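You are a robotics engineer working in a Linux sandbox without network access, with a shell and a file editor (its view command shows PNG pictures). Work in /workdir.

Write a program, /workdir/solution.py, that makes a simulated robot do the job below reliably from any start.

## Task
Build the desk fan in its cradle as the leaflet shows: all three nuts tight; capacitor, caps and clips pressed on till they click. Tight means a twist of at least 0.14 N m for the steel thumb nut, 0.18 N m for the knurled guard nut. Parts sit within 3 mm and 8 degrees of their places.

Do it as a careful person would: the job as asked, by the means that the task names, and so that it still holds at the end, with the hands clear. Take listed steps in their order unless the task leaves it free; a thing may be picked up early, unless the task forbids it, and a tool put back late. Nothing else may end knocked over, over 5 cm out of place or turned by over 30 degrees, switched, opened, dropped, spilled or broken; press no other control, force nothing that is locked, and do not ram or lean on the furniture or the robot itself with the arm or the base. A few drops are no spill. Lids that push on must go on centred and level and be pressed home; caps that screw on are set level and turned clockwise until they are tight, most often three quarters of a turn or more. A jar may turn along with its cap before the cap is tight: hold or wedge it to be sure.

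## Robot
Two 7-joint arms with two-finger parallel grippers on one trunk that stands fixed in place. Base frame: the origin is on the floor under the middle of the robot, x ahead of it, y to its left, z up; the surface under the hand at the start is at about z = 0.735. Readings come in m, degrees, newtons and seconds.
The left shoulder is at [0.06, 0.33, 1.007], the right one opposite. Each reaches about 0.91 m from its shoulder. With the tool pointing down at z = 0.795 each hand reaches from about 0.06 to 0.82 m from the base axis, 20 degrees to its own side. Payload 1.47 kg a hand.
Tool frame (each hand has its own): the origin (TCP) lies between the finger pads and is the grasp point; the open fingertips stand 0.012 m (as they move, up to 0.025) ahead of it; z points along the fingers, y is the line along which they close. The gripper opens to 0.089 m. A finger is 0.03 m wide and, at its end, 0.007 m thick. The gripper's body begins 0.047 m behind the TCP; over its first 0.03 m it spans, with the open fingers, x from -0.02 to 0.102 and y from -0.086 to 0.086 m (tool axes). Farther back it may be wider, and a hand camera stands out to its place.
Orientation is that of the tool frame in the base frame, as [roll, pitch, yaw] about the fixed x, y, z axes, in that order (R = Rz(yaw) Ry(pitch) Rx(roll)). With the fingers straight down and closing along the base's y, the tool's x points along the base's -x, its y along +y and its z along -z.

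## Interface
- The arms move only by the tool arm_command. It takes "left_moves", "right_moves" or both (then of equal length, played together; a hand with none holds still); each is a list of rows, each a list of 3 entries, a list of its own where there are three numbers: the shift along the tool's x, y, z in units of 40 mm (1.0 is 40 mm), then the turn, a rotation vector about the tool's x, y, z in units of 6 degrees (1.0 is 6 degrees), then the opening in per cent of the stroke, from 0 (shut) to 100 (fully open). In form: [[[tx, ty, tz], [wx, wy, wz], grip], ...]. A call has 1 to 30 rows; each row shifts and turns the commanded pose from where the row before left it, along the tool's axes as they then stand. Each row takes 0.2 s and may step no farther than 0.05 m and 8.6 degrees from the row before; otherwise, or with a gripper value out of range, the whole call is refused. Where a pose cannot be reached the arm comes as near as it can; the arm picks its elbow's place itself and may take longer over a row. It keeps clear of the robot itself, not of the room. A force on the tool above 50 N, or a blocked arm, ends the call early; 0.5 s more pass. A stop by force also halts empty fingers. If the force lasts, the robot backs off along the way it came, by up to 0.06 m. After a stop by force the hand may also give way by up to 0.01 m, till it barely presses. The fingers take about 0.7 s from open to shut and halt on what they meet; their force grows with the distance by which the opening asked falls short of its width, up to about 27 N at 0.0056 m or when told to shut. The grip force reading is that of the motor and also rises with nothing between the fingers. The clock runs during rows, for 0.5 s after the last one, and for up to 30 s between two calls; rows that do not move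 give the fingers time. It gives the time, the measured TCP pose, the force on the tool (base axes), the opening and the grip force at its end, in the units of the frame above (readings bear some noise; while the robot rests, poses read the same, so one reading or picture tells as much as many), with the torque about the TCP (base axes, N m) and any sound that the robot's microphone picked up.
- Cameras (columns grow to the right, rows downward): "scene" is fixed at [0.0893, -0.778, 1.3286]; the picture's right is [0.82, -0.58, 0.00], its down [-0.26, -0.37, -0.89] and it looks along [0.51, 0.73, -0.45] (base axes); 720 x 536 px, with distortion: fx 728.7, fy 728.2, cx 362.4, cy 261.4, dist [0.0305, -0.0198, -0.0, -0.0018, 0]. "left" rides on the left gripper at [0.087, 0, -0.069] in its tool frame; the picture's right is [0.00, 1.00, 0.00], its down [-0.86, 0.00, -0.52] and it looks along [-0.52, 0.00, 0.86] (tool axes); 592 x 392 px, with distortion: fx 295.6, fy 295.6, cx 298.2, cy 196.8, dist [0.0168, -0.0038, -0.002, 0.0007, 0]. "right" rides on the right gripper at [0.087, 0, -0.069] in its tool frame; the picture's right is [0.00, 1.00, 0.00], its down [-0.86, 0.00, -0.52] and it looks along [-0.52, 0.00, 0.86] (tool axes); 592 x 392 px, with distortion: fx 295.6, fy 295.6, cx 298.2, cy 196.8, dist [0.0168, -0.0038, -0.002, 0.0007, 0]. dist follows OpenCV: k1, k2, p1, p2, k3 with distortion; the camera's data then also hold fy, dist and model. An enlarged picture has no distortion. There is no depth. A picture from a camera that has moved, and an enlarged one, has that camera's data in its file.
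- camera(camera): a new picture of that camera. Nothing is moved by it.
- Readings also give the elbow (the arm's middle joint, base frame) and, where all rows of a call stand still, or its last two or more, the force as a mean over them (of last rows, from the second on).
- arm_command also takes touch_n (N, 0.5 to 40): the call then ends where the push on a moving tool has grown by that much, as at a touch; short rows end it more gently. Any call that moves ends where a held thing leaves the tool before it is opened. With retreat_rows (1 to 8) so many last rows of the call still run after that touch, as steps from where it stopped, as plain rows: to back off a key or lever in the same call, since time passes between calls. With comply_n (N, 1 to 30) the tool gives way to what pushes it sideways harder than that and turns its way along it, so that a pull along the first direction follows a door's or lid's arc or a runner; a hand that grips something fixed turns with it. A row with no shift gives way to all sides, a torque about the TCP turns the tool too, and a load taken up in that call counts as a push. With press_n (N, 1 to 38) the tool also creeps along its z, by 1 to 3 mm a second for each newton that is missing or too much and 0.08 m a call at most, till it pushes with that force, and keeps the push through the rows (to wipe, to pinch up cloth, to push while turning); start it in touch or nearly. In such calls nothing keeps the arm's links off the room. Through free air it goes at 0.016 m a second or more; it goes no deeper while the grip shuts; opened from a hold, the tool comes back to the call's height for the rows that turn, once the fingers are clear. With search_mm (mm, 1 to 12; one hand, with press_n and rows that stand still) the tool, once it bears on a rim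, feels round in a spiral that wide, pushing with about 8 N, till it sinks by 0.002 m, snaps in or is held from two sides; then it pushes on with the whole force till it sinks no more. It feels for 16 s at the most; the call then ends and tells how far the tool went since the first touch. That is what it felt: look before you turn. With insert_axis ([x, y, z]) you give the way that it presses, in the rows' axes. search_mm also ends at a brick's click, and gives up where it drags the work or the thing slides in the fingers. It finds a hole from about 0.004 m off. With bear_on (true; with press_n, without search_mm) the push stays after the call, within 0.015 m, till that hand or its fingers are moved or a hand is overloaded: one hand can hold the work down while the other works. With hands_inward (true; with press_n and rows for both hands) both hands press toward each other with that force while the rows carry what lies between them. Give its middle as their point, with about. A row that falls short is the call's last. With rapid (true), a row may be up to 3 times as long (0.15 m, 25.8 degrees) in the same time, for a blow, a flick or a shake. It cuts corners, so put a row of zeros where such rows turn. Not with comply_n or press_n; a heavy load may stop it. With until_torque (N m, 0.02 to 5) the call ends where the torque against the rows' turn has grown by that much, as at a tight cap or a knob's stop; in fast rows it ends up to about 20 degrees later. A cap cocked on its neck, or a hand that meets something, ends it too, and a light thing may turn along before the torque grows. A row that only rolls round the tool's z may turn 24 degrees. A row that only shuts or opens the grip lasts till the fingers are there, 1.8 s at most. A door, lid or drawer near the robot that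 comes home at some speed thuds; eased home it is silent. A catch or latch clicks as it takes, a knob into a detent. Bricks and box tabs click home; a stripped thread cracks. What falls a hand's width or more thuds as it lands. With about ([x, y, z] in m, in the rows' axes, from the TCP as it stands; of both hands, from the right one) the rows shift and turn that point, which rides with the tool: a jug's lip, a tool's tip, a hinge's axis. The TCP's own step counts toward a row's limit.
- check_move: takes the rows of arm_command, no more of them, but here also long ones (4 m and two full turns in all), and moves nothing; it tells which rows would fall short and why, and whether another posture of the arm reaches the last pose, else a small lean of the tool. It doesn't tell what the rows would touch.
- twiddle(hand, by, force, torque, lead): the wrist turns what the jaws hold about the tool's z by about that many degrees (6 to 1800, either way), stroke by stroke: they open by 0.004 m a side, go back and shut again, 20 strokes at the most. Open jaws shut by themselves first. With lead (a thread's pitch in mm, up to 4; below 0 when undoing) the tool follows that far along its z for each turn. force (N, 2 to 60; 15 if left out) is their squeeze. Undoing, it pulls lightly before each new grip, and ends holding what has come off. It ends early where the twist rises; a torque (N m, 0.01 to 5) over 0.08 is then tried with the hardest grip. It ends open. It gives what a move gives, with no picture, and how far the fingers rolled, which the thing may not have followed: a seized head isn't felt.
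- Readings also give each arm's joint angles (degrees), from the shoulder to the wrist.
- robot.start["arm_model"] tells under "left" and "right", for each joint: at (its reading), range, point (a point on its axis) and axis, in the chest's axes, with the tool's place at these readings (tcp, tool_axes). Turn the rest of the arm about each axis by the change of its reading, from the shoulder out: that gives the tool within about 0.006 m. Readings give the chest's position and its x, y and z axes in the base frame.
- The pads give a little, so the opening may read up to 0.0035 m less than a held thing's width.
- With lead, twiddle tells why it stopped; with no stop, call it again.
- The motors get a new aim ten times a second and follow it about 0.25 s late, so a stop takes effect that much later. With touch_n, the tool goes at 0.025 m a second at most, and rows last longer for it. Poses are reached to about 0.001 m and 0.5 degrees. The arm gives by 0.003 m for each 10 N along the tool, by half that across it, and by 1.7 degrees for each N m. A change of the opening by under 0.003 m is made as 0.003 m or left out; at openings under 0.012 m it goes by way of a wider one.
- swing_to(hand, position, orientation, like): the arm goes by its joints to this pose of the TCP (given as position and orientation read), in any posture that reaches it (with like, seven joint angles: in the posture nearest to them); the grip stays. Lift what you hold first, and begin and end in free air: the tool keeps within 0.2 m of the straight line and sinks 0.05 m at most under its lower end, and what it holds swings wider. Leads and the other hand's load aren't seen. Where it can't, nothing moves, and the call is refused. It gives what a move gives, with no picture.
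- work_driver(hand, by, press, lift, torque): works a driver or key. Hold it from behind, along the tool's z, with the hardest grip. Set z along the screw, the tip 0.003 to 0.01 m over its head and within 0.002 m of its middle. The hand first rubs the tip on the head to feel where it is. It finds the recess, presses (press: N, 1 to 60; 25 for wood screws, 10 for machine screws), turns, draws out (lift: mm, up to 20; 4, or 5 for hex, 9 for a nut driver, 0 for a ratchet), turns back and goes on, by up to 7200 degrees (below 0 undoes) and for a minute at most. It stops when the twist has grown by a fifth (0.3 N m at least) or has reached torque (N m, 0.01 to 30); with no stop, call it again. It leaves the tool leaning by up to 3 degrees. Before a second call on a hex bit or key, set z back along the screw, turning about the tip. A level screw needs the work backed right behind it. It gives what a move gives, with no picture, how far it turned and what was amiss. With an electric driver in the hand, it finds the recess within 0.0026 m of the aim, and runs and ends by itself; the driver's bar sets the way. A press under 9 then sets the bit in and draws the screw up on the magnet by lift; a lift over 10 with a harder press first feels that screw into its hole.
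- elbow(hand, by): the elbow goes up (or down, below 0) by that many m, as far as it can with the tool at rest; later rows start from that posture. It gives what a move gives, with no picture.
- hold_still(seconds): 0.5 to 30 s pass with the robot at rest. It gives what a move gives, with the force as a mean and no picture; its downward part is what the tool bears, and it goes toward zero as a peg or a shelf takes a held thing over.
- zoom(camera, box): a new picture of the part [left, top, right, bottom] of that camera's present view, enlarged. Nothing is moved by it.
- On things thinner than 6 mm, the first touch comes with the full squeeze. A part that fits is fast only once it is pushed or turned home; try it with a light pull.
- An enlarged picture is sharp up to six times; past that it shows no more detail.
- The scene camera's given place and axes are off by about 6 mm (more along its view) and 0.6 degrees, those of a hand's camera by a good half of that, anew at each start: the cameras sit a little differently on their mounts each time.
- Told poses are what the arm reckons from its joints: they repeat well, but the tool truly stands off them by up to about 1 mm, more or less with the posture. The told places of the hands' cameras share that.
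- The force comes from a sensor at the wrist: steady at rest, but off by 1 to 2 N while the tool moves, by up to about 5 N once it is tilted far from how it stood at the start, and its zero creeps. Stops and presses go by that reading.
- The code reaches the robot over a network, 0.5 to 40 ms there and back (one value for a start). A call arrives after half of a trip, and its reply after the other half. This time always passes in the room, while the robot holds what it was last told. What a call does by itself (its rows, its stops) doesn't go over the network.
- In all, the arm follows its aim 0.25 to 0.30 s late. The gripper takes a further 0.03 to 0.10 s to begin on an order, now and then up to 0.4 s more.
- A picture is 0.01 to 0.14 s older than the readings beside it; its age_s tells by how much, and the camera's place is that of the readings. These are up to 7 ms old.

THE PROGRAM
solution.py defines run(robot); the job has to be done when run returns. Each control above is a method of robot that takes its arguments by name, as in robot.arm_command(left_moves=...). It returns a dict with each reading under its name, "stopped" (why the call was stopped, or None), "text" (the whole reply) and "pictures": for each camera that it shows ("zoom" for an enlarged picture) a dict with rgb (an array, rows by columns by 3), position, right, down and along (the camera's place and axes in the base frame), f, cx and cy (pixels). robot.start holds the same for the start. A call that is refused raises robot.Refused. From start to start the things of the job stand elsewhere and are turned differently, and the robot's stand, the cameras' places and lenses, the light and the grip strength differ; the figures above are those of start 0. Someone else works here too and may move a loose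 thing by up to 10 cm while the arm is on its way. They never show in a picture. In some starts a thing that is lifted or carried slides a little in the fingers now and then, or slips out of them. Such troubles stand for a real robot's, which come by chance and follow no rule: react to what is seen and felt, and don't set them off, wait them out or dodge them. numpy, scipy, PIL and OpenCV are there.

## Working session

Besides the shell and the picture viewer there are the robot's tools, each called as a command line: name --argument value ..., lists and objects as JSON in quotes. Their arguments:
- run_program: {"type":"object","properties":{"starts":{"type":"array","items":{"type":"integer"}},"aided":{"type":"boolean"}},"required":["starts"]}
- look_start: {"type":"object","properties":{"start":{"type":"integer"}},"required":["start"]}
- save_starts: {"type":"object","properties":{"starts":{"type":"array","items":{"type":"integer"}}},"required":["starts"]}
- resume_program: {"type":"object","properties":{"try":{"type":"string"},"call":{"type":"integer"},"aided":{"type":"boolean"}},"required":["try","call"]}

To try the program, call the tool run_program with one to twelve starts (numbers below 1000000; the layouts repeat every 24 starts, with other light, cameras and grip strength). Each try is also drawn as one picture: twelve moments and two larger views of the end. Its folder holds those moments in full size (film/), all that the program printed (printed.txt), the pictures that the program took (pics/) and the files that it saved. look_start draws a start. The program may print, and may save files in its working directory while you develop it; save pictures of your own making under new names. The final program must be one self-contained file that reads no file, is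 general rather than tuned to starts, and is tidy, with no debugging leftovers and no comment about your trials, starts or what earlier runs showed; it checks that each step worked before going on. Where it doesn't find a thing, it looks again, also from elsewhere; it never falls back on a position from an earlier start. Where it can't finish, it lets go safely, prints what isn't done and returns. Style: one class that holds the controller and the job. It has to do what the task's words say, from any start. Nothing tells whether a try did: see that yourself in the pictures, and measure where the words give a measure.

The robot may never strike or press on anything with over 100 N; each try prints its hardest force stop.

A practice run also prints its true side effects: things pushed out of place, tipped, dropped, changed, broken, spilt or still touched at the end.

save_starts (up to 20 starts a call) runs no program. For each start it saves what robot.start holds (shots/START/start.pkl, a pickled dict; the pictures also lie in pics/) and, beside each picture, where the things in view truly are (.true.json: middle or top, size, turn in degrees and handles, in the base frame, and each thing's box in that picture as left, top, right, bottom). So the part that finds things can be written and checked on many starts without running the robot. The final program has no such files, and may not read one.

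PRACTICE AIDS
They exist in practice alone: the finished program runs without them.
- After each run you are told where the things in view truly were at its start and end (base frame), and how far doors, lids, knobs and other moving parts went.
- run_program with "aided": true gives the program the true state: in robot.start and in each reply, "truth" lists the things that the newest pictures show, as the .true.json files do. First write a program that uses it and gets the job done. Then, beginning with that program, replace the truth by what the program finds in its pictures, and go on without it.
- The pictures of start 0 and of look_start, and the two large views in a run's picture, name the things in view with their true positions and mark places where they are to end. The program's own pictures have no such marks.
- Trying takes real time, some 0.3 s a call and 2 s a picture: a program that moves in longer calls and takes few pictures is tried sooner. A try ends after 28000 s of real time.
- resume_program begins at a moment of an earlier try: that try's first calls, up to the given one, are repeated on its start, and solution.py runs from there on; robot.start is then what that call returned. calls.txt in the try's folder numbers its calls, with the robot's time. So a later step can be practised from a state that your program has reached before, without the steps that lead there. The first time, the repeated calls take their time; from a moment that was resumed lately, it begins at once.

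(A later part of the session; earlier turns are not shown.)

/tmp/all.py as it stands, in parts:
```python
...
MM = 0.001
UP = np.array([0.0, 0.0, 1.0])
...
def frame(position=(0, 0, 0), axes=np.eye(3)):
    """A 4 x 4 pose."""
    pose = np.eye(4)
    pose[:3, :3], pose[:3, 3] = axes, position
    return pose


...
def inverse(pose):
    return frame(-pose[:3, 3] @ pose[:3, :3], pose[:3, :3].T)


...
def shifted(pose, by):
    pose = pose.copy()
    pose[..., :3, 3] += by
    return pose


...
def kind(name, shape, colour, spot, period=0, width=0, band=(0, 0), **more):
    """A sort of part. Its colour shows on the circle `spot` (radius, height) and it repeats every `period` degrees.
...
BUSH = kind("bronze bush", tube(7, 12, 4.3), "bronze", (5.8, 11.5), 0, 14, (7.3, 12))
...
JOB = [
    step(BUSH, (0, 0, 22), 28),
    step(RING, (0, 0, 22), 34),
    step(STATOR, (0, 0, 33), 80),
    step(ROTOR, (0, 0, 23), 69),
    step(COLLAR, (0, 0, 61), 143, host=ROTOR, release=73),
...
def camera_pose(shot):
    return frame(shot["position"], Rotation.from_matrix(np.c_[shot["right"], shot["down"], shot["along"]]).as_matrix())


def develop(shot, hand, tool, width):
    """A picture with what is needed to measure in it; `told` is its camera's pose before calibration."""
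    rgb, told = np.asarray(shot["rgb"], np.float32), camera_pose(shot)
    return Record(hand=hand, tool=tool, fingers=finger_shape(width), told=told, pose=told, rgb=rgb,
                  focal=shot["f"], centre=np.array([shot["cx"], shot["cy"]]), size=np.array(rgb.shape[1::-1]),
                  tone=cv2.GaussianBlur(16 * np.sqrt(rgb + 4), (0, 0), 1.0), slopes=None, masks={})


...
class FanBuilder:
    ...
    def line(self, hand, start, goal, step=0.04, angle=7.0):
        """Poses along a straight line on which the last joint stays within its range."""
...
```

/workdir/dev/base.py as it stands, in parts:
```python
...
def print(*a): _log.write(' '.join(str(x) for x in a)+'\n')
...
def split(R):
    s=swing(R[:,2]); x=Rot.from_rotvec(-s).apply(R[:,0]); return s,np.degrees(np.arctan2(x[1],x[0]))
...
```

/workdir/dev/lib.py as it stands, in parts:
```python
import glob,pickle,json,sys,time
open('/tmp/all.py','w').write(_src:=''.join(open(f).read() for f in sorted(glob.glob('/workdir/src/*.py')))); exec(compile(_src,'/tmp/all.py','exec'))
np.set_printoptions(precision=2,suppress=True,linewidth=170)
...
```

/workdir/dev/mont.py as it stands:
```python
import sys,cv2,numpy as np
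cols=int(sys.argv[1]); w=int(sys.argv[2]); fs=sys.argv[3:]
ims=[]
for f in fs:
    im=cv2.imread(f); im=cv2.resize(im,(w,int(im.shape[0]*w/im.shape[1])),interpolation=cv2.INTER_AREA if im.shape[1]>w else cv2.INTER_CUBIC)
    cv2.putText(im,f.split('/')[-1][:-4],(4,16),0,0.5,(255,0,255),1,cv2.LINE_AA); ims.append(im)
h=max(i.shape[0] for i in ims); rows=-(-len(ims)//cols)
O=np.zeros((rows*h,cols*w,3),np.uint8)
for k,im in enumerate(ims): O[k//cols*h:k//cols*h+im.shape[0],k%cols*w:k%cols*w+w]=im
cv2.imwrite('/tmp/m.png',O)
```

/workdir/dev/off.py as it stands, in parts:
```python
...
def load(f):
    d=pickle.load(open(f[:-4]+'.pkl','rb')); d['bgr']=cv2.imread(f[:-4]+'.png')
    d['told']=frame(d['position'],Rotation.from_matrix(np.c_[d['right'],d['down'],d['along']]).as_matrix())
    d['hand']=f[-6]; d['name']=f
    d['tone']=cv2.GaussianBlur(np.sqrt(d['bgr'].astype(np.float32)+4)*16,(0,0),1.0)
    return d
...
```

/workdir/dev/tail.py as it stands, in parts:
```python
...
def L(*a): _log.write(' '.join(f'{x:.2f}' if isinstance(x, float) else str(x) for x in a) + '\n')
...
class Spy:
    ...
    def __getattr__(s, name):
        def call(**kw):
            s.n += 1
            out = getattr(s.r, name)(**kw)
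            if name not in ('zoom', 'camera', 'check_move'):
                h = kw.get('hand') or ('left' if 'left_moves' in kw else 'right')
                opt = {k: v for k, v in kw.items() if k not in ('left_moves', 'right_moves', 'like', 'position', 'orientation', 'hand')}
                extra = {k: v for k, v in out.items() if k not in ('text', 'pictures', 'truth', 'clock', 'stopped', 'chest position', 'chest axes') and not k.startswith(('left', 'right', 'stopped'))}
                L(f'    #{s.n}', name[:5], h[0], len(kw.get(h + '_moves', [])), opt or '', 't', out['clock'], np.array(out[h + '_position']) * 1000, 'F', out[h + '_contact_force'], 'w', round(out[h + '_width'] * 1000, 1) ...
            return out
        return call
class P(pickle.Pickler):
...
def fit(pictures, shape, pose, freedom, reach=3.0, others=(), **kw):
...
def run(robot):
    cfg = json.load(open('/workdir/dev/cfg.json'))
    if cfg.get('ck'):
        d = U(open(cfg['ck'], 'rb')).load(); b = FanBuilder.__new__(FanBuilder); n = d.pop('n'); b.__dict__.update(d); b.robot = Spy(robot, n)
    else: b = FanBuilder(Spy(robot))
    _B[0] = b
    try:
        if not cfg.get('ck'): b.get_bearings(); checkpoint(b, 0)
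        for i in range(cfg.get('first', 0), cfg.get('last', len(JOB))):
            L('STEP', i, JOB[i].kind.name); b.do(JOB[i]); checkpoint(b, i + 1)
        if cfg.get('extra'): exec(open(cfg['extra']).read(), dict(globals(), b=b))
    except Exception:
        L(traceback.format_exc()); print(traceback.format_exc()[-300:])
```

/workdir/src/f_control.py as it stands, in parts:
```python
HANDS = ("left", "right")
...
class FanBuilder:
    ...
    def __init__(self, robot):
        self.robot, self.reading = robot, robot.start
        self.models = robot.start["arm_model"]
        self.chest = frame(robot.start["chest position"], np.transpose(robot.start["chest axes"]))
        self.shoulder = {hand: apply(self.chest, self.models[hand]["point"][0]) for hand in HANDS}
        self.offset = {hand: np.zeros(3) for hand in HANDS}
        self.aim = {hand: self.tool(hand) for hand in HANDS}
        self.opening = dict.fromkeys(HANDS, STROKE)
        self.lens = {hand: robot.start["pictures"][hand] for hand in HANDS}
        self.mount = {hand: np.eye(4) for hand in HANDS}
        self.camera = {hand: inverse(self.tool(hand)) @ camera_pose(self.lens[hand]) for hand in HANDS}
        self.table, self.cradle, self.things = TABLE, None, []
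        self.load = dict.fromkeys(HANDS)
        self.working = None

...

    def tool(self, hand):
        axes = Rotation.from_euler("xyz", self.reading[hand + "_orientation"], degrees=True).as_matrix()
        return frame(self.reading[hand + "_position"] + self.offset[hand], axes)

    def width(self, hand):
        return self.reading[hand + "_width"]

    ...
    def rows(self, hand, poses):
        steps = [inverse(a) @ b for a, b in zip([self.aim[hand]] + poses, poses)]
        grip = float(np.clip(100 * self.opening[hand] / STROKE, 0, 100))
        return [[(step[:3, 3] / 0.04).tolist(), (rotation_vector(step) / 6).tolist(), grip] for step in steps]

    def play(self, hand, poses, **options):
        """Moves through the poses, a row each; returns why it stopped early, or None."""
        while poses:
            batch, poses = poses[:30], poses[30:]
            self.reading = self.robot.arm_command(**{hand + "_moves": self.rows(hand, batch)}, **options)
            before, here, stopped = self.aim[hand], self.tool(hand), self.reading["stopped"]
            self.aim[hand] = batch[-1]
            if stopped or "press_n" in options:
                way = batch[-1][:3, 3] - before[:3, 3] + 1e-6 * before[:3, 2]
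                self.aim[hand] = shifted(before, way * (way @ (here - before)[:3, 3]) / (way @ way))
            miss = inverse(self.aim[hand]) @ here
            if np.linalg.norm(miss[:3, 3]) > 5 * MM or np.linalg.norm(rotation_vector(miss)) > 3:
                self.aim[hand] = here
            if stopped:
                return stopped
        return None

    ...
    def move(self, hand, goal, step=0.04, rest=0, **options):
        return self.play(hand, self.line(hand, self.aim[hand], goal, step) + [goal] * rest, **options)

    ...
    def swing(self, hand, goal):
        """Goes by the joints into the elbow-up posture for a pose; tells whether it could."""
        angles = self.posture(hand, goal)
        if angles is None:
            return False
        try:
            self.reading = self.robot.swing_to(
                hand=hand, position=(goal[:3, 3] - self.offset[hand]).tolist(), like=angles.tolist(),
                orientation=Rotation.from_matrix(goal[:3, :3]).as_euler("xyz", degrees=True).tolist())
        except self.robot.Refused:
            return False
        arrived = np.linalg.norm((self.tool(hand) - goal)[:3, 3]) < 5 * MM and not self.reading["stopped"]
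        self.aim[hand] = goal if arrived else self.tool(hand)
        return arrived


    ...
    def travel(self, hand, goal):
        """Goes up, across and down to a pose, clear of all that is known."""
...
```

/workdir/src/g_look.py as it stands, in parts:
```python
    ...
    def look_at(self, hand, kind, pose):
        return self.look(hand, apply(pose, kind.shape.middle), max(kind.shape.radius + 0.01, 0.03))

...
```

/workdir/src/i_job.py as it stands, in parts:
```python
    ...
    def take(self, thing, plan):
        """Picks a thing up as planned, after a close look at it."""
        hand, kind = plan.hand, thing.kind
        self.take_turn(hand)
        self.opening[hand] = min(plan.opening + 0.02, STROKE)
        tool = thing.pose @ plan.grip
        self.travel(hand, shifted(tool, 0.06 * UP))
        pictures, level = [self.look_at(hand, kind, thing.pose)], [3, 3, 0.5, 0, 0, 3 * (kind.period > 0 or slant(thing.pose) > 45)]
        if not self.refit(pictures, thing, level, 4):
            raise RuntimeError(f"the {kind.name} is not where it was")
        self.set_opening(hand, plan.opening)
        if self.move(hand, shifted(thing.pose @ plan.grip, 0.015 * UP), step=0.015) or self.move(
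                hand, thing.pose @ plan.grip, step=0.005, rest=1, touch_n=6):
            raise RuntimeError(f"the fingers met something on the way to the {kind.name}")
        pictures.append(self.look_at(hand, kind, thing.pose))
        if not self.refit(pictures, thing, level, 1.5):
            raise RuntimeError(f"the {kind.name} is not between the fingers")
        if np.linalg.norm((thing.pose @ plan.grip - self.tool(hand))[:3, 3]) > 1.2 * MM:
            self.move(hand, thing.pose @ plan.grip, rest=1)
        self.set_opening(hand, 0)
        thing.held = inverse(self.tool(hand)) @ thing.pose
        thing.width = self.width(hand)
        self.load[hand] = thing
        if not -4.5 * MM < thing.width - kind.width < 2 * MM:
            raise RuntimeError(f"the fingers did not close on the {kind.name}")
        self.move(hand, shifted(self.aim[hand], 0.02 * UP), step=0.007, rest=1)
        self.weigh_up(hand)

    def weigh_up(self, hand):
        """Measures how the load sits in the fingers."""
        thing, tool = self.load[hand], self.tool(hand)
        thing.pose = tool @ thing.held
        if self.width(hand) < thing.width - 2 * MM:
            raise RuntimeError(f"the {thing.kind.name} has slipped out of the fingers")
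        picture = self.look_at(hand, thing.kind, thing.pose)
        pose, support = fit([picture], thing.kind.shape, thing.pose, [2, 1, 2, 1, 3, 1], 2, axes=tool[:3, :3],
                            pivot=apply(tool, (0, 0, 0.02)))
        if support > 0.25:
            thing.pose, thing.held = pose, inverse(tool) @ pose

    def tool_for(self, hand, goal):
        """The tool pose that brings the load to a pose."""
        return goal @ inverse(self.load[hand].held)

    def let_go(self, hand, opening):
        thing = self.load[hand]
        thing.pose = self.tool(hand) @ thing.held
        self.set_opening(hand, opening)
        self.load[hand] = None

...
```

run_program --starts '[0]'

```text
start 0: the program ran to its end; ended at 191 s after 97 calls; force stops 0; side effects: none; picture: runs/011_start0/film.png
truly, at the start (base frame, m): bronze bush middle [0.345, 0.213, 0.741], turned 150.0 degrees; oil wick ring middle [0.541, -0.021, 0.739], turned 175.0 degrees; motor stator middle [0.409, -0.156, 0.753], turned 39.0 degrees; motor rotor middle [0.702, 0.096, 0.795], turned -148.0 degrees; thrust collar middle [0.762, 0.054, 0.74], turned 48.0 degrees; spacer sleeve middle [0.52, 0.049, 0.741], turned -14.0 degrees; spacer sleeve middle [0.558, -0.291, 0.741], turned 50.0 degrees; motor end bell middle [0.644, -0.093, 0.754], turned 175.0 degrees; rear fan guard middle [0.76, 0.298, 0.757], turned -90.0 degrees; fan propeller middle [0.585, 0.335, 0.744], turned -90.0 degrees; front fan guard middle [0.75, -0.229, 0.754], turned 0.0 degrees; steel thumb nut middle [0.605, 0.149, 0.741], turned -62.0 degrees; steel thumb nut middle [0.784, 0.004, 0.741], turned 4.0 degrees; motor capacitor middle [0.709, 0.004, 0.743], turned -63.0 degrees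; knurled guard nut middle [0.547, 0.234, 0.74], turned -88.0 degrees; spinner cap middle [0.52, 0.131, 0.742], turned -53.0 degrees
truly, at the end (base frame, m): bronze bush middle [0.639, 0.044, 0.766], turned 124.0 degrees; oil wick ring middle [0.64, 0.044, 0.76], turned 71.0 degrees; motor stator middle [0.361, -0.185, 0.753], turned 41.0 degrees; motor rotor middle [0.702, 0.096, 0.795], turned -148.0 degrees; spacer sleeve middle [0.52, 0.049, 0.741], turned -14.0 degrees; spacer sleeve middle [0.558, -0.291, 0.741], turned 50.0 degrees; motor end bell middle [0.644, -0.093, 0.754], turned 175.0 degrees; rear fan guard middle [0.76, 0.298, 0.757], turned -90.0 degrees; fan propeller middle [0.585, 0.335, 0.744], turned -90.0 degrees; front fan guard middle [0.75, -0.229, 0.754], turned 0.0 degrees; steel thumb nut middle [0.605, 0.149, 0.741], turned -62.0 degrees; steel thumb nut middle [0.784, 0.004, 0.741], turned 4.0 degrees; motor capacitor middle [0.709, 0.004, 0.743], turned -63.0 degrees; knurled guard nut middle [0.547, 0.234, 0.74], turned -88.0 degrees; spinner cap middle [0.52, 0.131, 0.742], turned -53.0 degrees; rim clip middle [0.478, 0.035, 0.743], turned -139.0 degrees
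                               ~~~~^^^^^^^^
  File "solution.py", line 1174, in do
    self.take(thing, plan)
    ~~~~~~~~~^^^^^^^^^^^^^
  File "solution.py", line 1088, in take
    raise RuntimeError(f"the {kind.name} is not between the fingers")
RuntimeError: the stator is not between the fingers
```

```bash
cd /workdir; W=200 dev/lg 75
```

```text
  fit1 calibrate cradle sup 0.56 col 1.00 d [ 3.1 -1.4 -1.7] [ 0.   0.  -0.3] at [-1.4 -3.1 -1.7] slant 0.00
  fit2 calibrate cradle sup 0.56 col 1.00 d [ 0.  0. -0.] [0. 0. 0.] at [-1.4 -3.1 -1.7] slant 0.00
  calibrate 28s left [639.4  44.3 734.3] 90.14 [-1.3  0.7  0.7] [-0.01, 0.26, -0.11]
    #43 arm_c l 28  t 79.10 [ 330.1  399.7 1059.3] F [0.1, 0.0, 0.1] w 88.70 0.00  
    #44 swing l 0  t 80.70 [ 330.   399.9 1059.5] F [0.0, -0.2, 0.3] w 88.70 0.10  
    #45 arm_c r 30  t 88.10 [597.9  49.5 917.1] F [0.1, 0.2, 0.5] w 88.70 0.10  
    #46 arm_c r 1  t 88.80 [597.8  49.5 917.2] F [0.1, 0.2, 0.5] w 88.70 0.10  
    #48 arm_c r 2  t 89.90 [598.3  49.6 956.1] F [0.0, 0.3, 0.4] w 88.70 0.10  
    #49 swing r 0  t 91.40 [598.5  49.8 957.1] F [-0.1, 0.3, 0.5] w 88.70 0.00  
    #50 arm_c r 21  t 96.20 [625.2   8.4 917.5] F [-0.7, -0.5, 0.6] w 88.70 0.10  
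  fit3 calibrate cradle sup 0.68 col 1.00 d [ 4.  -2.   0.7] [0. 0. 0.] at [-2.  -4.   0.7] slant 0.00
  fit4 calibrate cradle sup 0.68 col 1.00 d [ 0. -0.  0.] [ 0.  0. -0.] at [-2.  -4.   0.7] slant 0.00
  calibrate 19s right [640.3  43.8 736.7] 90.40 [-0.8 -0.7  1.2] [0.16, 0.11, 0.0]
  take_stock 42s rear guard 0.61 [760. 299.] 0; front guard 0.65 [ 750. -227.] 0; propeller 0.66 [584. 345.] 0; stator 0.60 [ 409. -154.] 0; end bell 0.66 [644. -93.] 0; wooden stand 0.66 [804. -89.] 
== checkpoint 0 call 51
STEP 0 bronze bush
  plan 0s bronze bush ('left', (3.8), 0, 0, (7.3), 'open', 24, 'az', -15, -30)
    #52 arm_c r 30  t 132.80 [ 329.7 -399.9 1061.4] F [0.1, -0.3, -0.1] w 88.70 0.00  
    #53 swing r 0  t 134.10 [ 330.5 -400.7 1061.5] F [0.0, 0.1, -0.1] w 88.70 0.20  
    #54 arm_c l 18  t 138.70 [344.  212.4 825.7] F [-0.3, -0.2, 0.2] w 43.50 0.00  
  fit5 refit bronze bush sup 0.64 col 1.00 d [-0.4  1.7 -0.1] [-0. -0.  0.] at [170.4 295.   -0.1] slant 0.00
    #56 arm_c l 1  t 139.70 [344.  212.5 825.7] F [0.0, 0.0, 0.2] w 23.60 0.00  
    #57 arm_c l 4  t 141.10 [343.9 214.3 781.2] F [0.2, 0.0, 0.3] w 23.60 0.00  
    #58 arm_c l 5 {'touch_n': 6} t 142.70 [344.2 214.1 765.9] F [-0.2, 0.1, 0.2] w 23.60 0.10  
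  fit6 refit bronze bush sup 0.62 col 1.00 d [0.1 0.  0.5] [-0. -0.  0.] at [170.5 294.9   0.4] slant 0.00
    #60 arm_c l 2  t 143.80 [344.2 214.1 766. ] F [-0.1, -0.2, 0.0] w 23.60 0.00  
    #61 arm_c l 1  t 144.70 [344.2 214.1 766. ] F [-0.2, -0.2, -0.1] w 13.70 26.40  
    #62 arm_c l 4  t 146.10 [344.  214.2 787. ] F [-0.2, 0.2, -0.1] w 13.70 27.10  
  fit7 weigh_up bronze bush sup 0.61 col 1.00 d [-0.8 -0.4  0.5] [ 0.1  0.5 -0. ] at [171.1 295.7  20.8] slant 0.47
    #64 arm_c l 23  t 151.30 [640.4  44.1 805.5] F [-0.1, 0.1, 0.0] w 13.70 26.90  
  fit8 weigh_up bronze bush sup 0.61 col 1.00 d [-0.2  0.1  0.3] [ 0.   0.3 -0. ] at [ 0.4 -0.1 39. ] slant 0.48
    #66 arm_c l 2  t 152.40 [640.9  43.6 797.7] F [-0.2, 0.1, -0.2] w 13.70 26.30  
    #67 arm_c l 3 {'touch_n': 4} t 153.50 [640.8  43.8 794. ] F [-0.5, 0.2, 0.2] w 13.70 27.00 stopped in row 3 (left hand): the force on the tool changed by as much as was asked; the commanded pose n
  insert 8s height 27.54
    #68 arm_c l 1  t 154.50 [640.7  43.8 793.9] F [0.2, -0.2, 0.0] w 23.90 0.10  
    #69 arm_c l 5  t 156.00 [640.3  43.4 844. ] F [-0.3, 0.1, 0.0] w 23.90 0.10  
  fit9 refit bronze bush sup 0.17 col 0.90 d [ 0.   0.  -1.1] [-0.4  0.3 -0. ] at [ 0.  -0.  20.9] slant 0.48
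== checkpoint 1 call 70
STEP 1 oil wick ring
  plan 0s oil wick ring ('left', (3.4), 0, 0, (1.5), 'open', 44, 'az', 30, -75)
    #71 arm_c l 2  t 157.50 [640.4  43.7 883.8] F [-0.3, -0.4, -0.6] w 23.90 0.10  
    #72 swing l 0  t 158.90 [640.8  43.  884.2] F [-0.3, -0.1, 0.0] w 23.90 0.10  
    #73 arm_c l 12  t 162.20 [541.  -20.3 820.3] F [-0.3, -0.1, 0.0] w 64.00 0.00  
  fit10 refit oil wick ring sup 0.59 col 1.00 d [-0.7  0.5  0.1] [-0.  0. -0.] at [-64.4  99.2   0.2] slant 0.00
    #75 arm_c l 1  t 163.30 [541.  -20.4 820.2] F [-0.4, -0.1, 0.0] w 44.10 0.10  
    #76 arm_c l 3  t 164.50 [540.8 -20.1 775. ] F [-0.3, 0.1, 0.4] w 44.10 0.10  
    #77 arm_c l 5 {'touch_n': 6} t 166.10 [540.4 -20.  759.8] F [-0.5, -0.1, 0.1] w 44.10 0.10  
  fit11 refit oil wick ring sup 0.55 col 1.00 d [0.1 0.  0.4] [-0.  0. -0.] at [-64.4  99.1   0.6] slant 0.00
    #79 arm_c l 2  t 167.10 [540.3 -20.1 760.9] F [-0.3, -0.1, 0.0] w 44.10 0.10  
    #80 arm_c l 1  t 168.70 [540.3 -20.1 761. ] F [-0.3, -0.1, 0.2] w 33.60 26.60  
    #81 arm_c l 4  t 170.00 [540.7 -20.3 780.8] F [-0.1, -0.2, 0.0] w 33.60 26.30  
  fit12 weigh_up oil wick ring sup 0.50 col 0.78 d [-1.  -1.3  0.5] [-0.2 -1.7 -0. ] at [-64.  100.3  19.9] slant 1.66
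    #83 arm_c l 21  t 174.90 [638.6  44.3 806.7] F [-0.3, 0.0, 0.1] w 33.60 26.60  
  fit13 weigh_up oil wick ring sup 0.53 col 0.68 d [-0.5  2.   0.2] [ 0.1 -0.4 -0. ] at [ 0.5  1.9 45.6] slant 0.31
    #85 arm_c l 2  t 175.90 [640.4  44.3 798.7] F [0.0, 0.1, -0.1] w 33.60 26.90  
    #86 arm_c l 5 {'touch_n': 4} t 177.40 [640.5  45.  791.1] F [-0.6, 0.4, 0.3] w 33.60 26.50 stopped in row 5 (left hand): the force on the tool changed by as much as was asked; the commanded pose n
  insert 7s height 29.98
    #87 arm_c l 1  t 178.30 [639.9  43.9 791.3] F [-0.1, 0.2, 0.0] w 43.50 0.00  
    #88 arm_c l 5  t 179.90 [640.3  43.7 841.4] F [-0.4, 0.2, -0.1] w 43.50 0.00  
  fit14 refit oil wick ring sup 0.57 col 1.00 d [0.2 0.3 0.9] [-1.4 -0.1 -0. ] at [ 0.3 -0.2 22.9] slant 1.41
== checkpoint 2 call 89
STEP 2 stator
  plan 0s stator ('left', (1.5), 0, 0, (11.0), 'open', 66, 'az', -126, -75)
    #90 arm_c l 2  t 181.00 [639.9  44.1 881. ] F [0.1, -0.2, -0.5] w 43.50 0.00  
    #91 swing l 0  t 182.00 [640.4  44.  881.4] F [0.0, -0.2, 0.0] w 43.50 0.10  
    #92 arm_c l 19  t 186.80 [ 408.6 -153.6  827.6] F [-0.2, -0.2, 0.2] w 86.10 0.10  
  fit15 refit stator sup 0.49 col 1.00 d [ 0.5 -0.8  0.6] [-0.  -0.  -0.3] at [-198.3  230.8    1.2] slant 0.00
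    #94 arm_c l 1  t 188.10 [ 408.7 -153.5  827.7] F [-0.1, -0.1, 0.0] w 65.90 0.10  
    #95 arm_c l 3  t 189.20 [ 408.9 -154.2  783.6] F [0.2, -0.1, 0.3] w 65.90 0.10  
    #96 arm_c l 5 {'touch_n': 6} t 190.80 [ 409.  -154.   768.1] F [-0.1, -0.5, 0.0] w 65.90 0.20  
  fit16 refit stator sup 0.29 col 0.50 d [-0.  -0.1  0.2] [-0.  0. -0.] at [-198.4  230.9    1.4] slant 0.00
Traceback (most recent call last):
RuntimeError: the stator is not between the fingers
```

```bash
cd /workdir/runs/011_start0; python3 ../../dev/mont.py 4 1600 f007.jpg f008.jpg f009.jpg f011.jpg f012.jpg f013.jpg f014.jpg f016.jpg; grep '#67' log.txt
```

```text
    #67 arm_c l 3 {'touch_n': 4} t 153.50 [640.8  43.8 794. ] F [-0.5, 0.2, 0.2] w 13.70 27.00 stopped in row 3 (left hand): the force on the tool changed by as much as was asked; the commanded pose now lies on the row's line, as far along as the tool got 
```

View /tmp/m.png

```text
read_image /tmp/m.png failed: ret.returncode=1, ret.stderr=b'convert: the picture is 6400x2124 pixels; each side may be at most 4096\n'
```

```bash
cd /workdir/runs/011_start0; cat ../../dev/mont.py; python3 ../../dev/mont.py 4 420 f007.jpg f008.jpg f009.jpg f011.jpg f012.jpg f013.jpg f014.jpg f016.jpg
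```

```text
import sys,cv2,numpy as np
cols=int(sys.argv[1]); w=int(sys.argv[2]); fs=sys.argv[3:]
ims=[]
for f in fs:
    im=cv2.imread(f); im=cv2.resize(im,(w,int(im.shape[0]*w/im.shape[1])),interpolation=cv2.INTER_AREA if im.shape[1]>w else cv2.INTER_CUBIC)
    cv2.putText(im,f.split('/')[-1][:-4],(4,16),0,0.5,(255,0,255),1,cv2.LINE_AA); ims.append(im)
h=max(i.shape[0] for i in ims); rows=-(-len(ims)//cols)
O=np.zeros((rows*h,cols*w,3),np.uint8)
for k,im in enumerate(ims): O[k//cols*h:k//cols*h+im.shape[0],k%cols*w:k%cols*w+w]=im
cv2.imwrite('/tmp/m.png',O)
```

View /tmp/m.png

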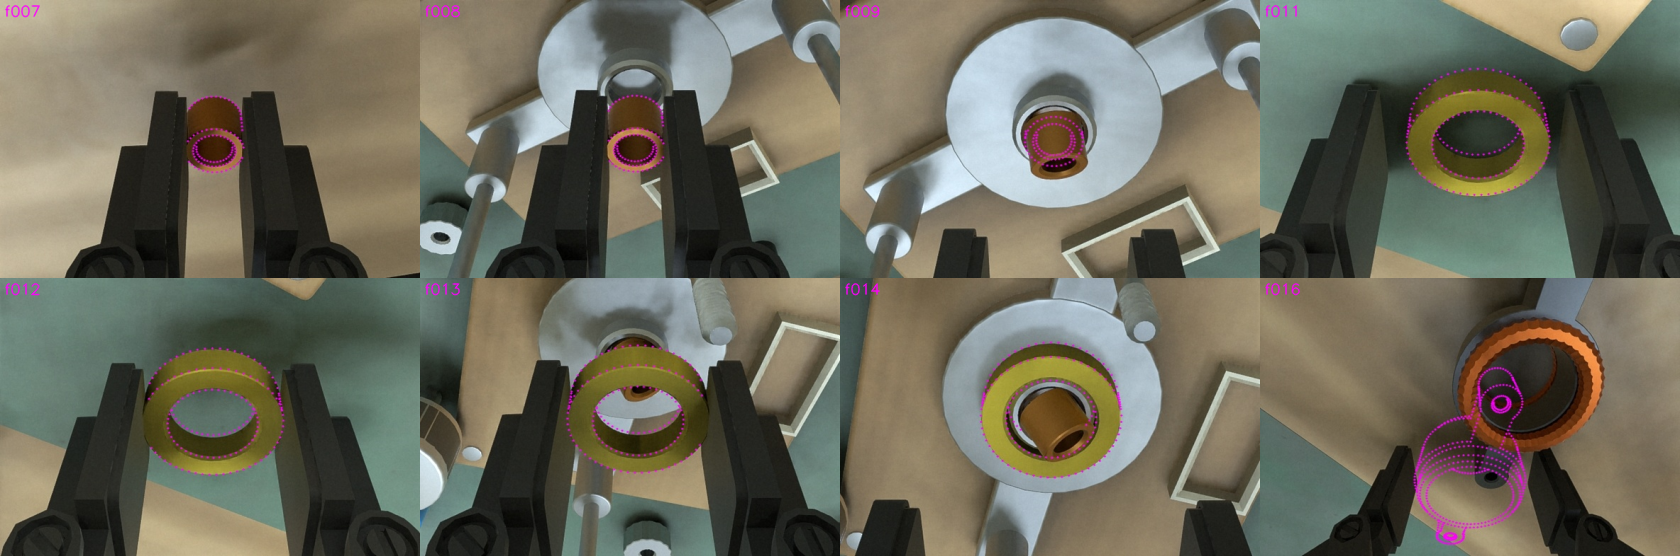

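```bash
cd /workdir/runs/011_start0; ls pics | tail -30 | tr '\n' ' '; cat pics/082*.json; echo; python3 - <<'P'
import json,glob,cv2,numpy as np
ims=[]
for n in (55,59,63,65,70,74,78,82,84,89):
    f=glob.glob(f'pics/{n:03d}*.png')[0]; j=json.load(open(f[:-4]+'.json')); im=cv2.imread(f)
    F=j['f'];cx=j['cx'];cy=j['cy']
    M=np.array([[1500/F,0,400-1500/F*cx],[0,1500/F,-250-1500/F*cy+600]])
    o=cv2.warpAffine(im,M,(800,400)); cv2.line(o,(400,0),(400,400),(0,0,255),1)
    cv2.imwrite(f'/tmp/n{n}.png',o); print(n,F,cx,cy,j.get('age_s'))
P
python3 ../../dev/mont.py 2 800 /tmp/n63.png /tmp/n65.png /tmp/n82.png /tmp/n84.png /tmp/n78.png /tmp/n89.png
```

```text
050_zoom.json 050_zoom.png 057_zoom.json 057_zoom.png 062_zoom.json 062_zoom.png 067_zoom.json 067_zoom.png 072_zoom.json 072_zoom.png 076_zoom.json 076_zoom.png 079_zoom.json 079_zoom.png 084_zoom.json 084_zoom.png 089_zoom.json 089_zoom.png 093_zoom.json 093_zoom.png 097_zoom.json 097_zoom.png 100_zoom.json 100_zoom.png 105_zoom.json 105_zoom.png 110_zoom.json 110_zoom.png 114_zoom.json 114_zoom.png cat: 'pics/082*.json': No such file or directory
Traceback (most recent call last):
  File "<stdin>", line 4, in <module>
IndexError: list index out of range
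[ WARN:0@0.009] global loadsave.cpp:275 findDecoder imread_('/tmp/n63.png'): can't open/read file: check file path/integrity
Traceback (most recent call last):
  File "/workdir/runs/011_start0/../../dev/mont.py", line 5, in <module>
    im=cv2.imread(f); im=cv2.resize(im,(w,int(im.shape[0]*w/im.shape[1])),interpolation=cv2.INTER_AREA if im.shape[1]>w else cv2.INTER_CUBIC)
                                              ^^^^^^^^
AttributeError: 'NoneType' object has no attribute 'shape'
```

View /tmp/m.png

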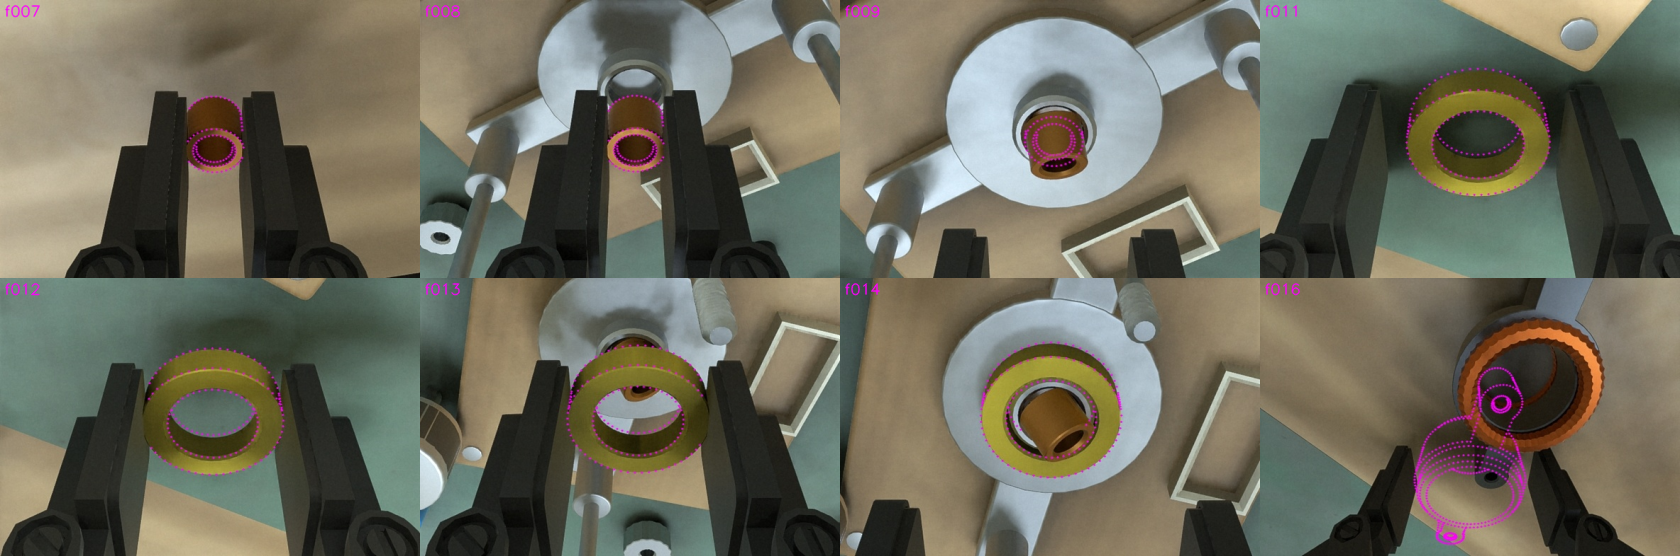

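```bash
cd /workdir/runs/011_start0; cat pics/097*.json; echo; python3 - <<'P'
import json,glob,cv2,numpy as np
for n in (72,76,93,97,100,105):
    f=glob.glob(f'pics/{n:03d}*.png')[0]; j=json.load(open(f[:-4]+'.json')); im=cv2.imread(f)
    F=j['f'];cx=j['cx'];cy=j['cy']
    M=np.array([[1500/F,0,350-1500/F*cx],[0,1500/F,450-1500/F*cy]])
    o=cv2.warpAffine(im,M,(700,400)); cv2.line(o,(350,0),(350,400),(0,0,255),1)
    cv2.imwrite(f'/tmp/n{n}.png',o); print(n,F,cx,cy,j.get('age_s'),im.shape)
P
python3 ../../dev/mont.py 2 700 /tmp/n72.png /tmp/n76.png /tmp/n97.png /tmp/n100.png /tmp/n93.png /tmp/n105.png
```

```text
{"position": [0.6149, 0.0236, 0.8506], "right": [0.4995, -0.8663, -0.001], "down": [-0.7409, -0.4278, 0.5177], "along": [-0.4489, -0.2579, -0.8556], "f": 699.7, "cx": 295.4, "cy": 44.3, "age_s": 0.053}
72 716.8 296.6 52.7 0.035 (393, 592, 3)
76 716.8 297.8 52.7 0.045 (393, 592, 3)
93 699.7 295.4 39.6 0.049 (393, 592, 3)
97 699.7 295.4 44.3 0.053 (393, 592, 3)
100 703.8 303.7 39.8 0.036 (393, 592, 3)
105 992.4 293.3 200.3 0.023 (393, 592, 3)
```

View /tmp/m.png

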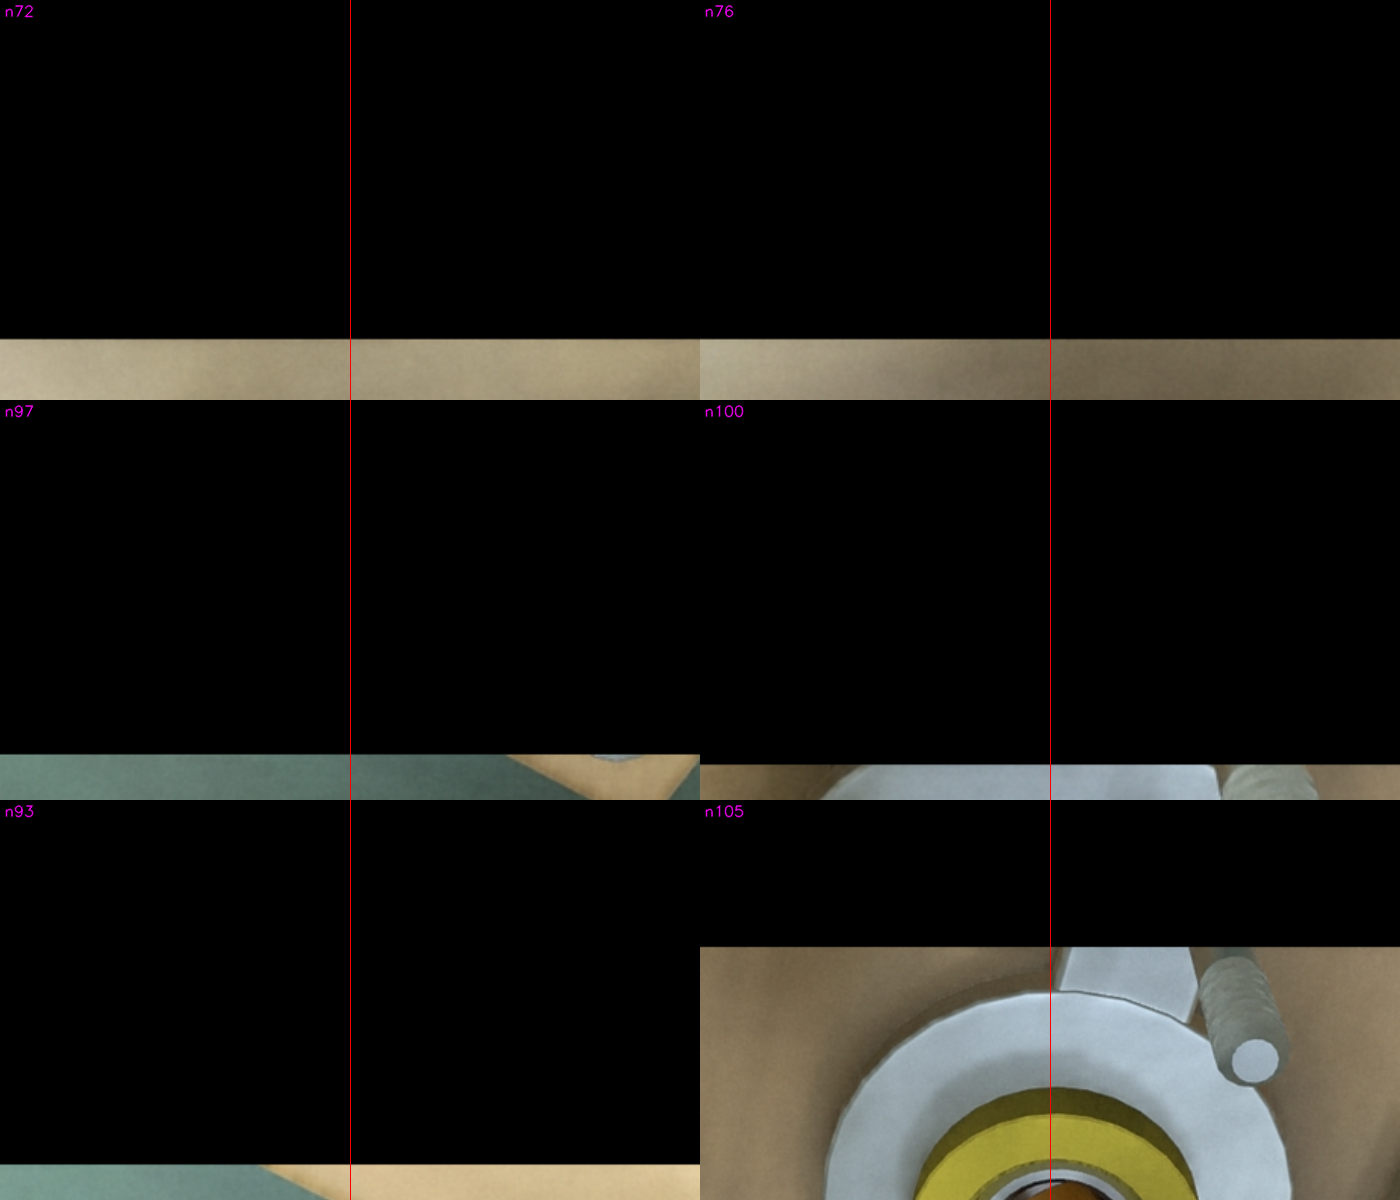

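```bash
cd /workdir/runs/011_start0; python3 - <<'P'
import json,glob,cv2,numpy as np
for n in (72,76,97,100):
    f=glob.glob(f'pics/{n:03d}*.png')[0]; j=json.load(open(f[:-4]+'.json')); im=cv2.imread(f)
    F=j['f'];cx=j['cx'];cy=j['cy']
    M=np.array([[1500/F,0,350-1500/F*cx],[0,1500/F,-130-1500/F*cy]])
    o=cv2.warpAffine(im,M,(700,330)); cv2.line(o,(350,0),(350,400),(0,0,255),1)
    cv2.imwrite(f'/tmp/n{n}.png',o)
P
python3 ../../dev/mont.py 2 600 /tmp/n72.png /tmp/n97.png /tmp/n76.png /tmp/n100.png
```

```text
(no output)
```

View /tmp/m.png

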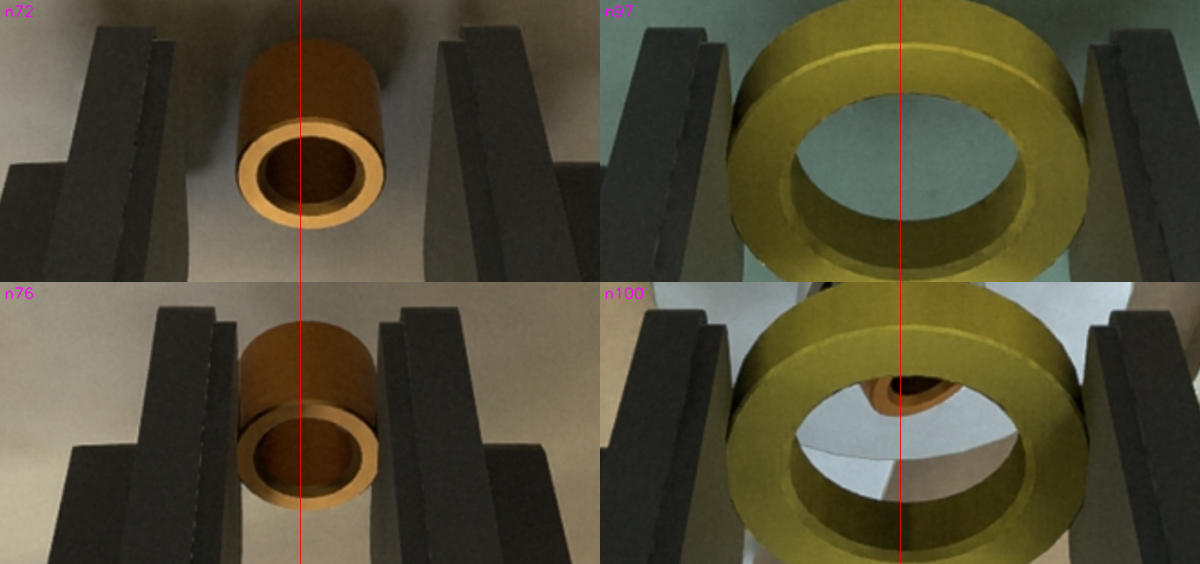

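```bash
cd /workdir; python3 - <<'P'
import re,glob
for p in glob.glob('src/*.py'):
    s=open(p).read()
    s=s.replace('self.tool(hand)','self.tool[hand]')
    open(p,'w').write(s)
p='src/f_control.py'; s=open(p).read()
s=s.replace("""        self.robot, self.reading = robot, robot.start
""","""        self.robot = robot
""")
s=s.replace("""        self.aim = {hand: self.tool[hand] for hand in HANDS}
""","""        self.reading, self.tool = None, {}
        self.note(robot.start)
        self.aim = dict(self.tool)
""")
s=s.replace("""    def tool(self, hand):
        axes = Rotation.from_euler("xyz", self.reading[hand + "_orientation"], degrees=True).as_matrix()
        return frame(self.reading[hand + "_position"] + self.offset[hand], axes)
""","""    def note(self, reading):
        self.reading = reading
        for hand in HANDS:
            axes = Rotation.from_euler("xyz", reading[hand + "_orientation"], degrees=True).as_matrix()
            self.tool[hand] = frame(reading[hand + "_position"] + self.offset[hand], axes)
""")
s=s.replace("""self.reading = self.robot.arm_command(**{hand + "_moves": self.rows(hand, batch)}, **options)""","""self.note(self.robot.arm_command(**{hand + "_moves": self.rows(hand, batch)}, **options))""")
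s=s.replace("""self.reading = self.robot.swing_to(""","""self.note(self.robot.swing_to(""").replace("""as_euler("xyz", degrees=True).tolist())
        except""","""as_euler("xyz", degrees=True).tolist()))
        except""")
open(p,'w').write(s)
p='src/g_look.py'; s=open(p).read()
s=s.replace("""        picture = develop(shot, hand, self.tool[hand], self.width(hand))
        picture.told = shifted(picture.told, self.offset[hand])
""","""        told = shifted(camera_pose(shot), self.offset[hand])
        self.tool[hand] = told @ inverse(self.camera[hand])
        picture = develop(shot, hand, self.tool[hand], self.width(hand))
        picture.told = told
""")
open(p,'w').write(s)
p='src/i_job.py'; s=open(p).read()
s=s.replace("""        thing, tool = self.load[hand], self.tool[hand]
        thing.pose = tool @ thing.held
        if self.width""","""        thing = self.load[hand]
        if self.width""")
s=s.replace("""        picture = self.look_at(hand, thing.kind, thing.pose)
        pose, support = fit([picture], thing.kind.shape, thing.pose, [2""","""        picture = self.look_at(hand, thing.kind, self.tool[hand] @ thing.held)
        tool = picture.tool
        thing.pose = tool @ thing.held
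        pose, support = fit([picture], thing.kind.shape, thing.pose, [2""")
open(p,'w').write(s)
p='dev/tail.py'; s=open(p).read()
s=s.replace("b.__dict__.update(d); b.robot = Spy(robot, n)","b.__dict__.update(d); b.robot = Spy(robot, n); b.tool = {}; b.note(robot.start if 'left_position' in robot.start else b.reading)")
s=s.replace("out['stopped'] or '', extra or '')","(out['stopped'] or '').replace('the force on the tool changed by as much as was asked', 'TOUCH').split('; the commanded')[0], extra or '')")
s=s.replace("            return out\n        return call","                if 'search_mm' in kw or name == 'twiddle': L('      ', out['text'].split('clock:')[0].replace('\\n', ' '))\n            return out\n        return call")
open(p,'w').write(s)
P
cat > dev/x.py <<'P'
t=[t for t in b.things if t.kind is BUSH][0]; st=JOB[0]
plan=b.plan(t,t.pose,b.cradle.pose@st.seat,0.014); b.take(t,plan); h=plan.hand
def at(z,d=(0,0)): return shifted(b.tool_for(h,shifted(plan.goal,(z-22)*MM*UP)),plan.goal[:3,:3]@plan.grip[:3,:3]@[d[0]*MM,d[1]*MM,0])
def rel(): return ((inverse(plan.goal)@b.tool[h]@t.held)[:3,3]@(plan.grip[:3,:3]*[1,1,-1]))*1000+[0,0,22]
b.travel(h,at(40)); b.weigh_up(h); b.weigh_up(h)
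for d in [(0,0),(1,0),(-1,0),(2,0),(-2,0),(0,1.5),(0,-1.5),(3,1)]:
    b.move(h,at(36,d),rest=1); b.move(h,at(31,d),rest=1); L('try',d,rel())
    s=b.play(h,[at(z,d) for z in (29,27,25,23,21,19)],touch_n=6); L('  got',rel())
    if rel()[2]>24.5:
        b.play(h,[b.aim[h]]*2,press_n=8,search_mm=4); L('  searched',rel())
    b.aim[h]=b.tool[h]; b.move(h,shifted(b.aim[h],0.012*UP),step=0.004,rest=1); b.weigh_up(h)
P
dev/mk 0 011_start0 0 /workdir/dev/x.py
```

```text
['== checkpoint 0 call 51']
```

resume_program --try "011_start0" --call 51

```text
start 0: the program ran to its end; ended at 222 s after 61 calls; force stops 0; side effects: df bush is still touched; picture: runs/012_start0/film.png
truly, at the start (base frame, m): bronze bush middle [0.345, 0.213, 0.741], turned 150.0 degrees; oil wick ring middle [0.541, -0.021, 0.739], turned 175.0 degrees; motor stator middle [0.409, -0.156, 0.753], turned 39.0 degrees; motor rotor middle [0.702, 0.096, 0.795], turned -148.0 degrees; thrust collar middle [0.762, 0.054, 0.74], turned 48.0 degrees; spacer sleeve middle [0.52, 0.049, 0.741], turned -14.0 degrees; spacer sleeve middle [0.558, -0.291, 0.741], turned 50.0 degrees; motor end bell middle [0.644, -0.093, 0.754], turned 175.0 degrees; rear fan guard middle [0.76, 0.298, 0.757], turned -90.0 degrees; fan propeller middle [0.585, 0.335, 0.744], turned -90.0 degrees; front fan guard middle [0.75, -0.229, 0.754], turned 0.0 degrees; steel thumb nut middle [0.605, 0.149, 0.741], turned -62.0 degrees; steel thumb nut middle [0.784, 0.004, 0.741], turned 4.0 degrees; motor capacitor middle [0.709, 0.004, 0.743], turned -63.0 degrees; knurled guard nut middle [0.547, 0.234, 0.74], turned -88.0 degrees; spinner cap middle [0.52, 0.131, 0.742], turned -53.0 degrees
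truly, at the end (base frame, m): bronze bush middle [0.634, 0.039, 0.772], turned 136.0 degrees; oil wick ring middle [0.541, -0.021, 0.739], turned 175.0 degrees; motor stator middle [0.409, -0.156, 0.753], turned 39.0 degrees; motor rotor middle [0.702, 0.096, 0.795], turned -148.0 degrees; spacer sleeve middle [0.52, 0.049, 0.741], turned -14.0 degrees; spacer sleeve middle [0.558, -0.291, 0.741], turned 50.0 degrees; motor end bell middle [0.644, -0.093, 0.754], turned 175.0 degrees; rear fan guard middle [0.76, 0.298, 0.757], turned -90.0 degrees; fan propeller middle [0.585, 0.335, 0.744], turned -90.0 degrees; front fan guard middle [0.75, -0.229, 0.754], turned 0.0 degrees; steel thumb nut middle [0.605, 0.149, 0.741], turned -62.0 degrees; steel thumb nut middle [0.784, 0.004, 0.741], turned 4.0 degrees; motor capacitor middle [0.709, 0.004, 0.743], turned -63.0 degrees; knurled guard nut middle [0.547, 0.234, 0.74], turned -88.0 degrees; spinner cap middle [0.52, 0.131, 0.742], turned -53.0 degrees; rim clip middle [0.478, 0.035, 0.743], turned -139.0 degrees
```

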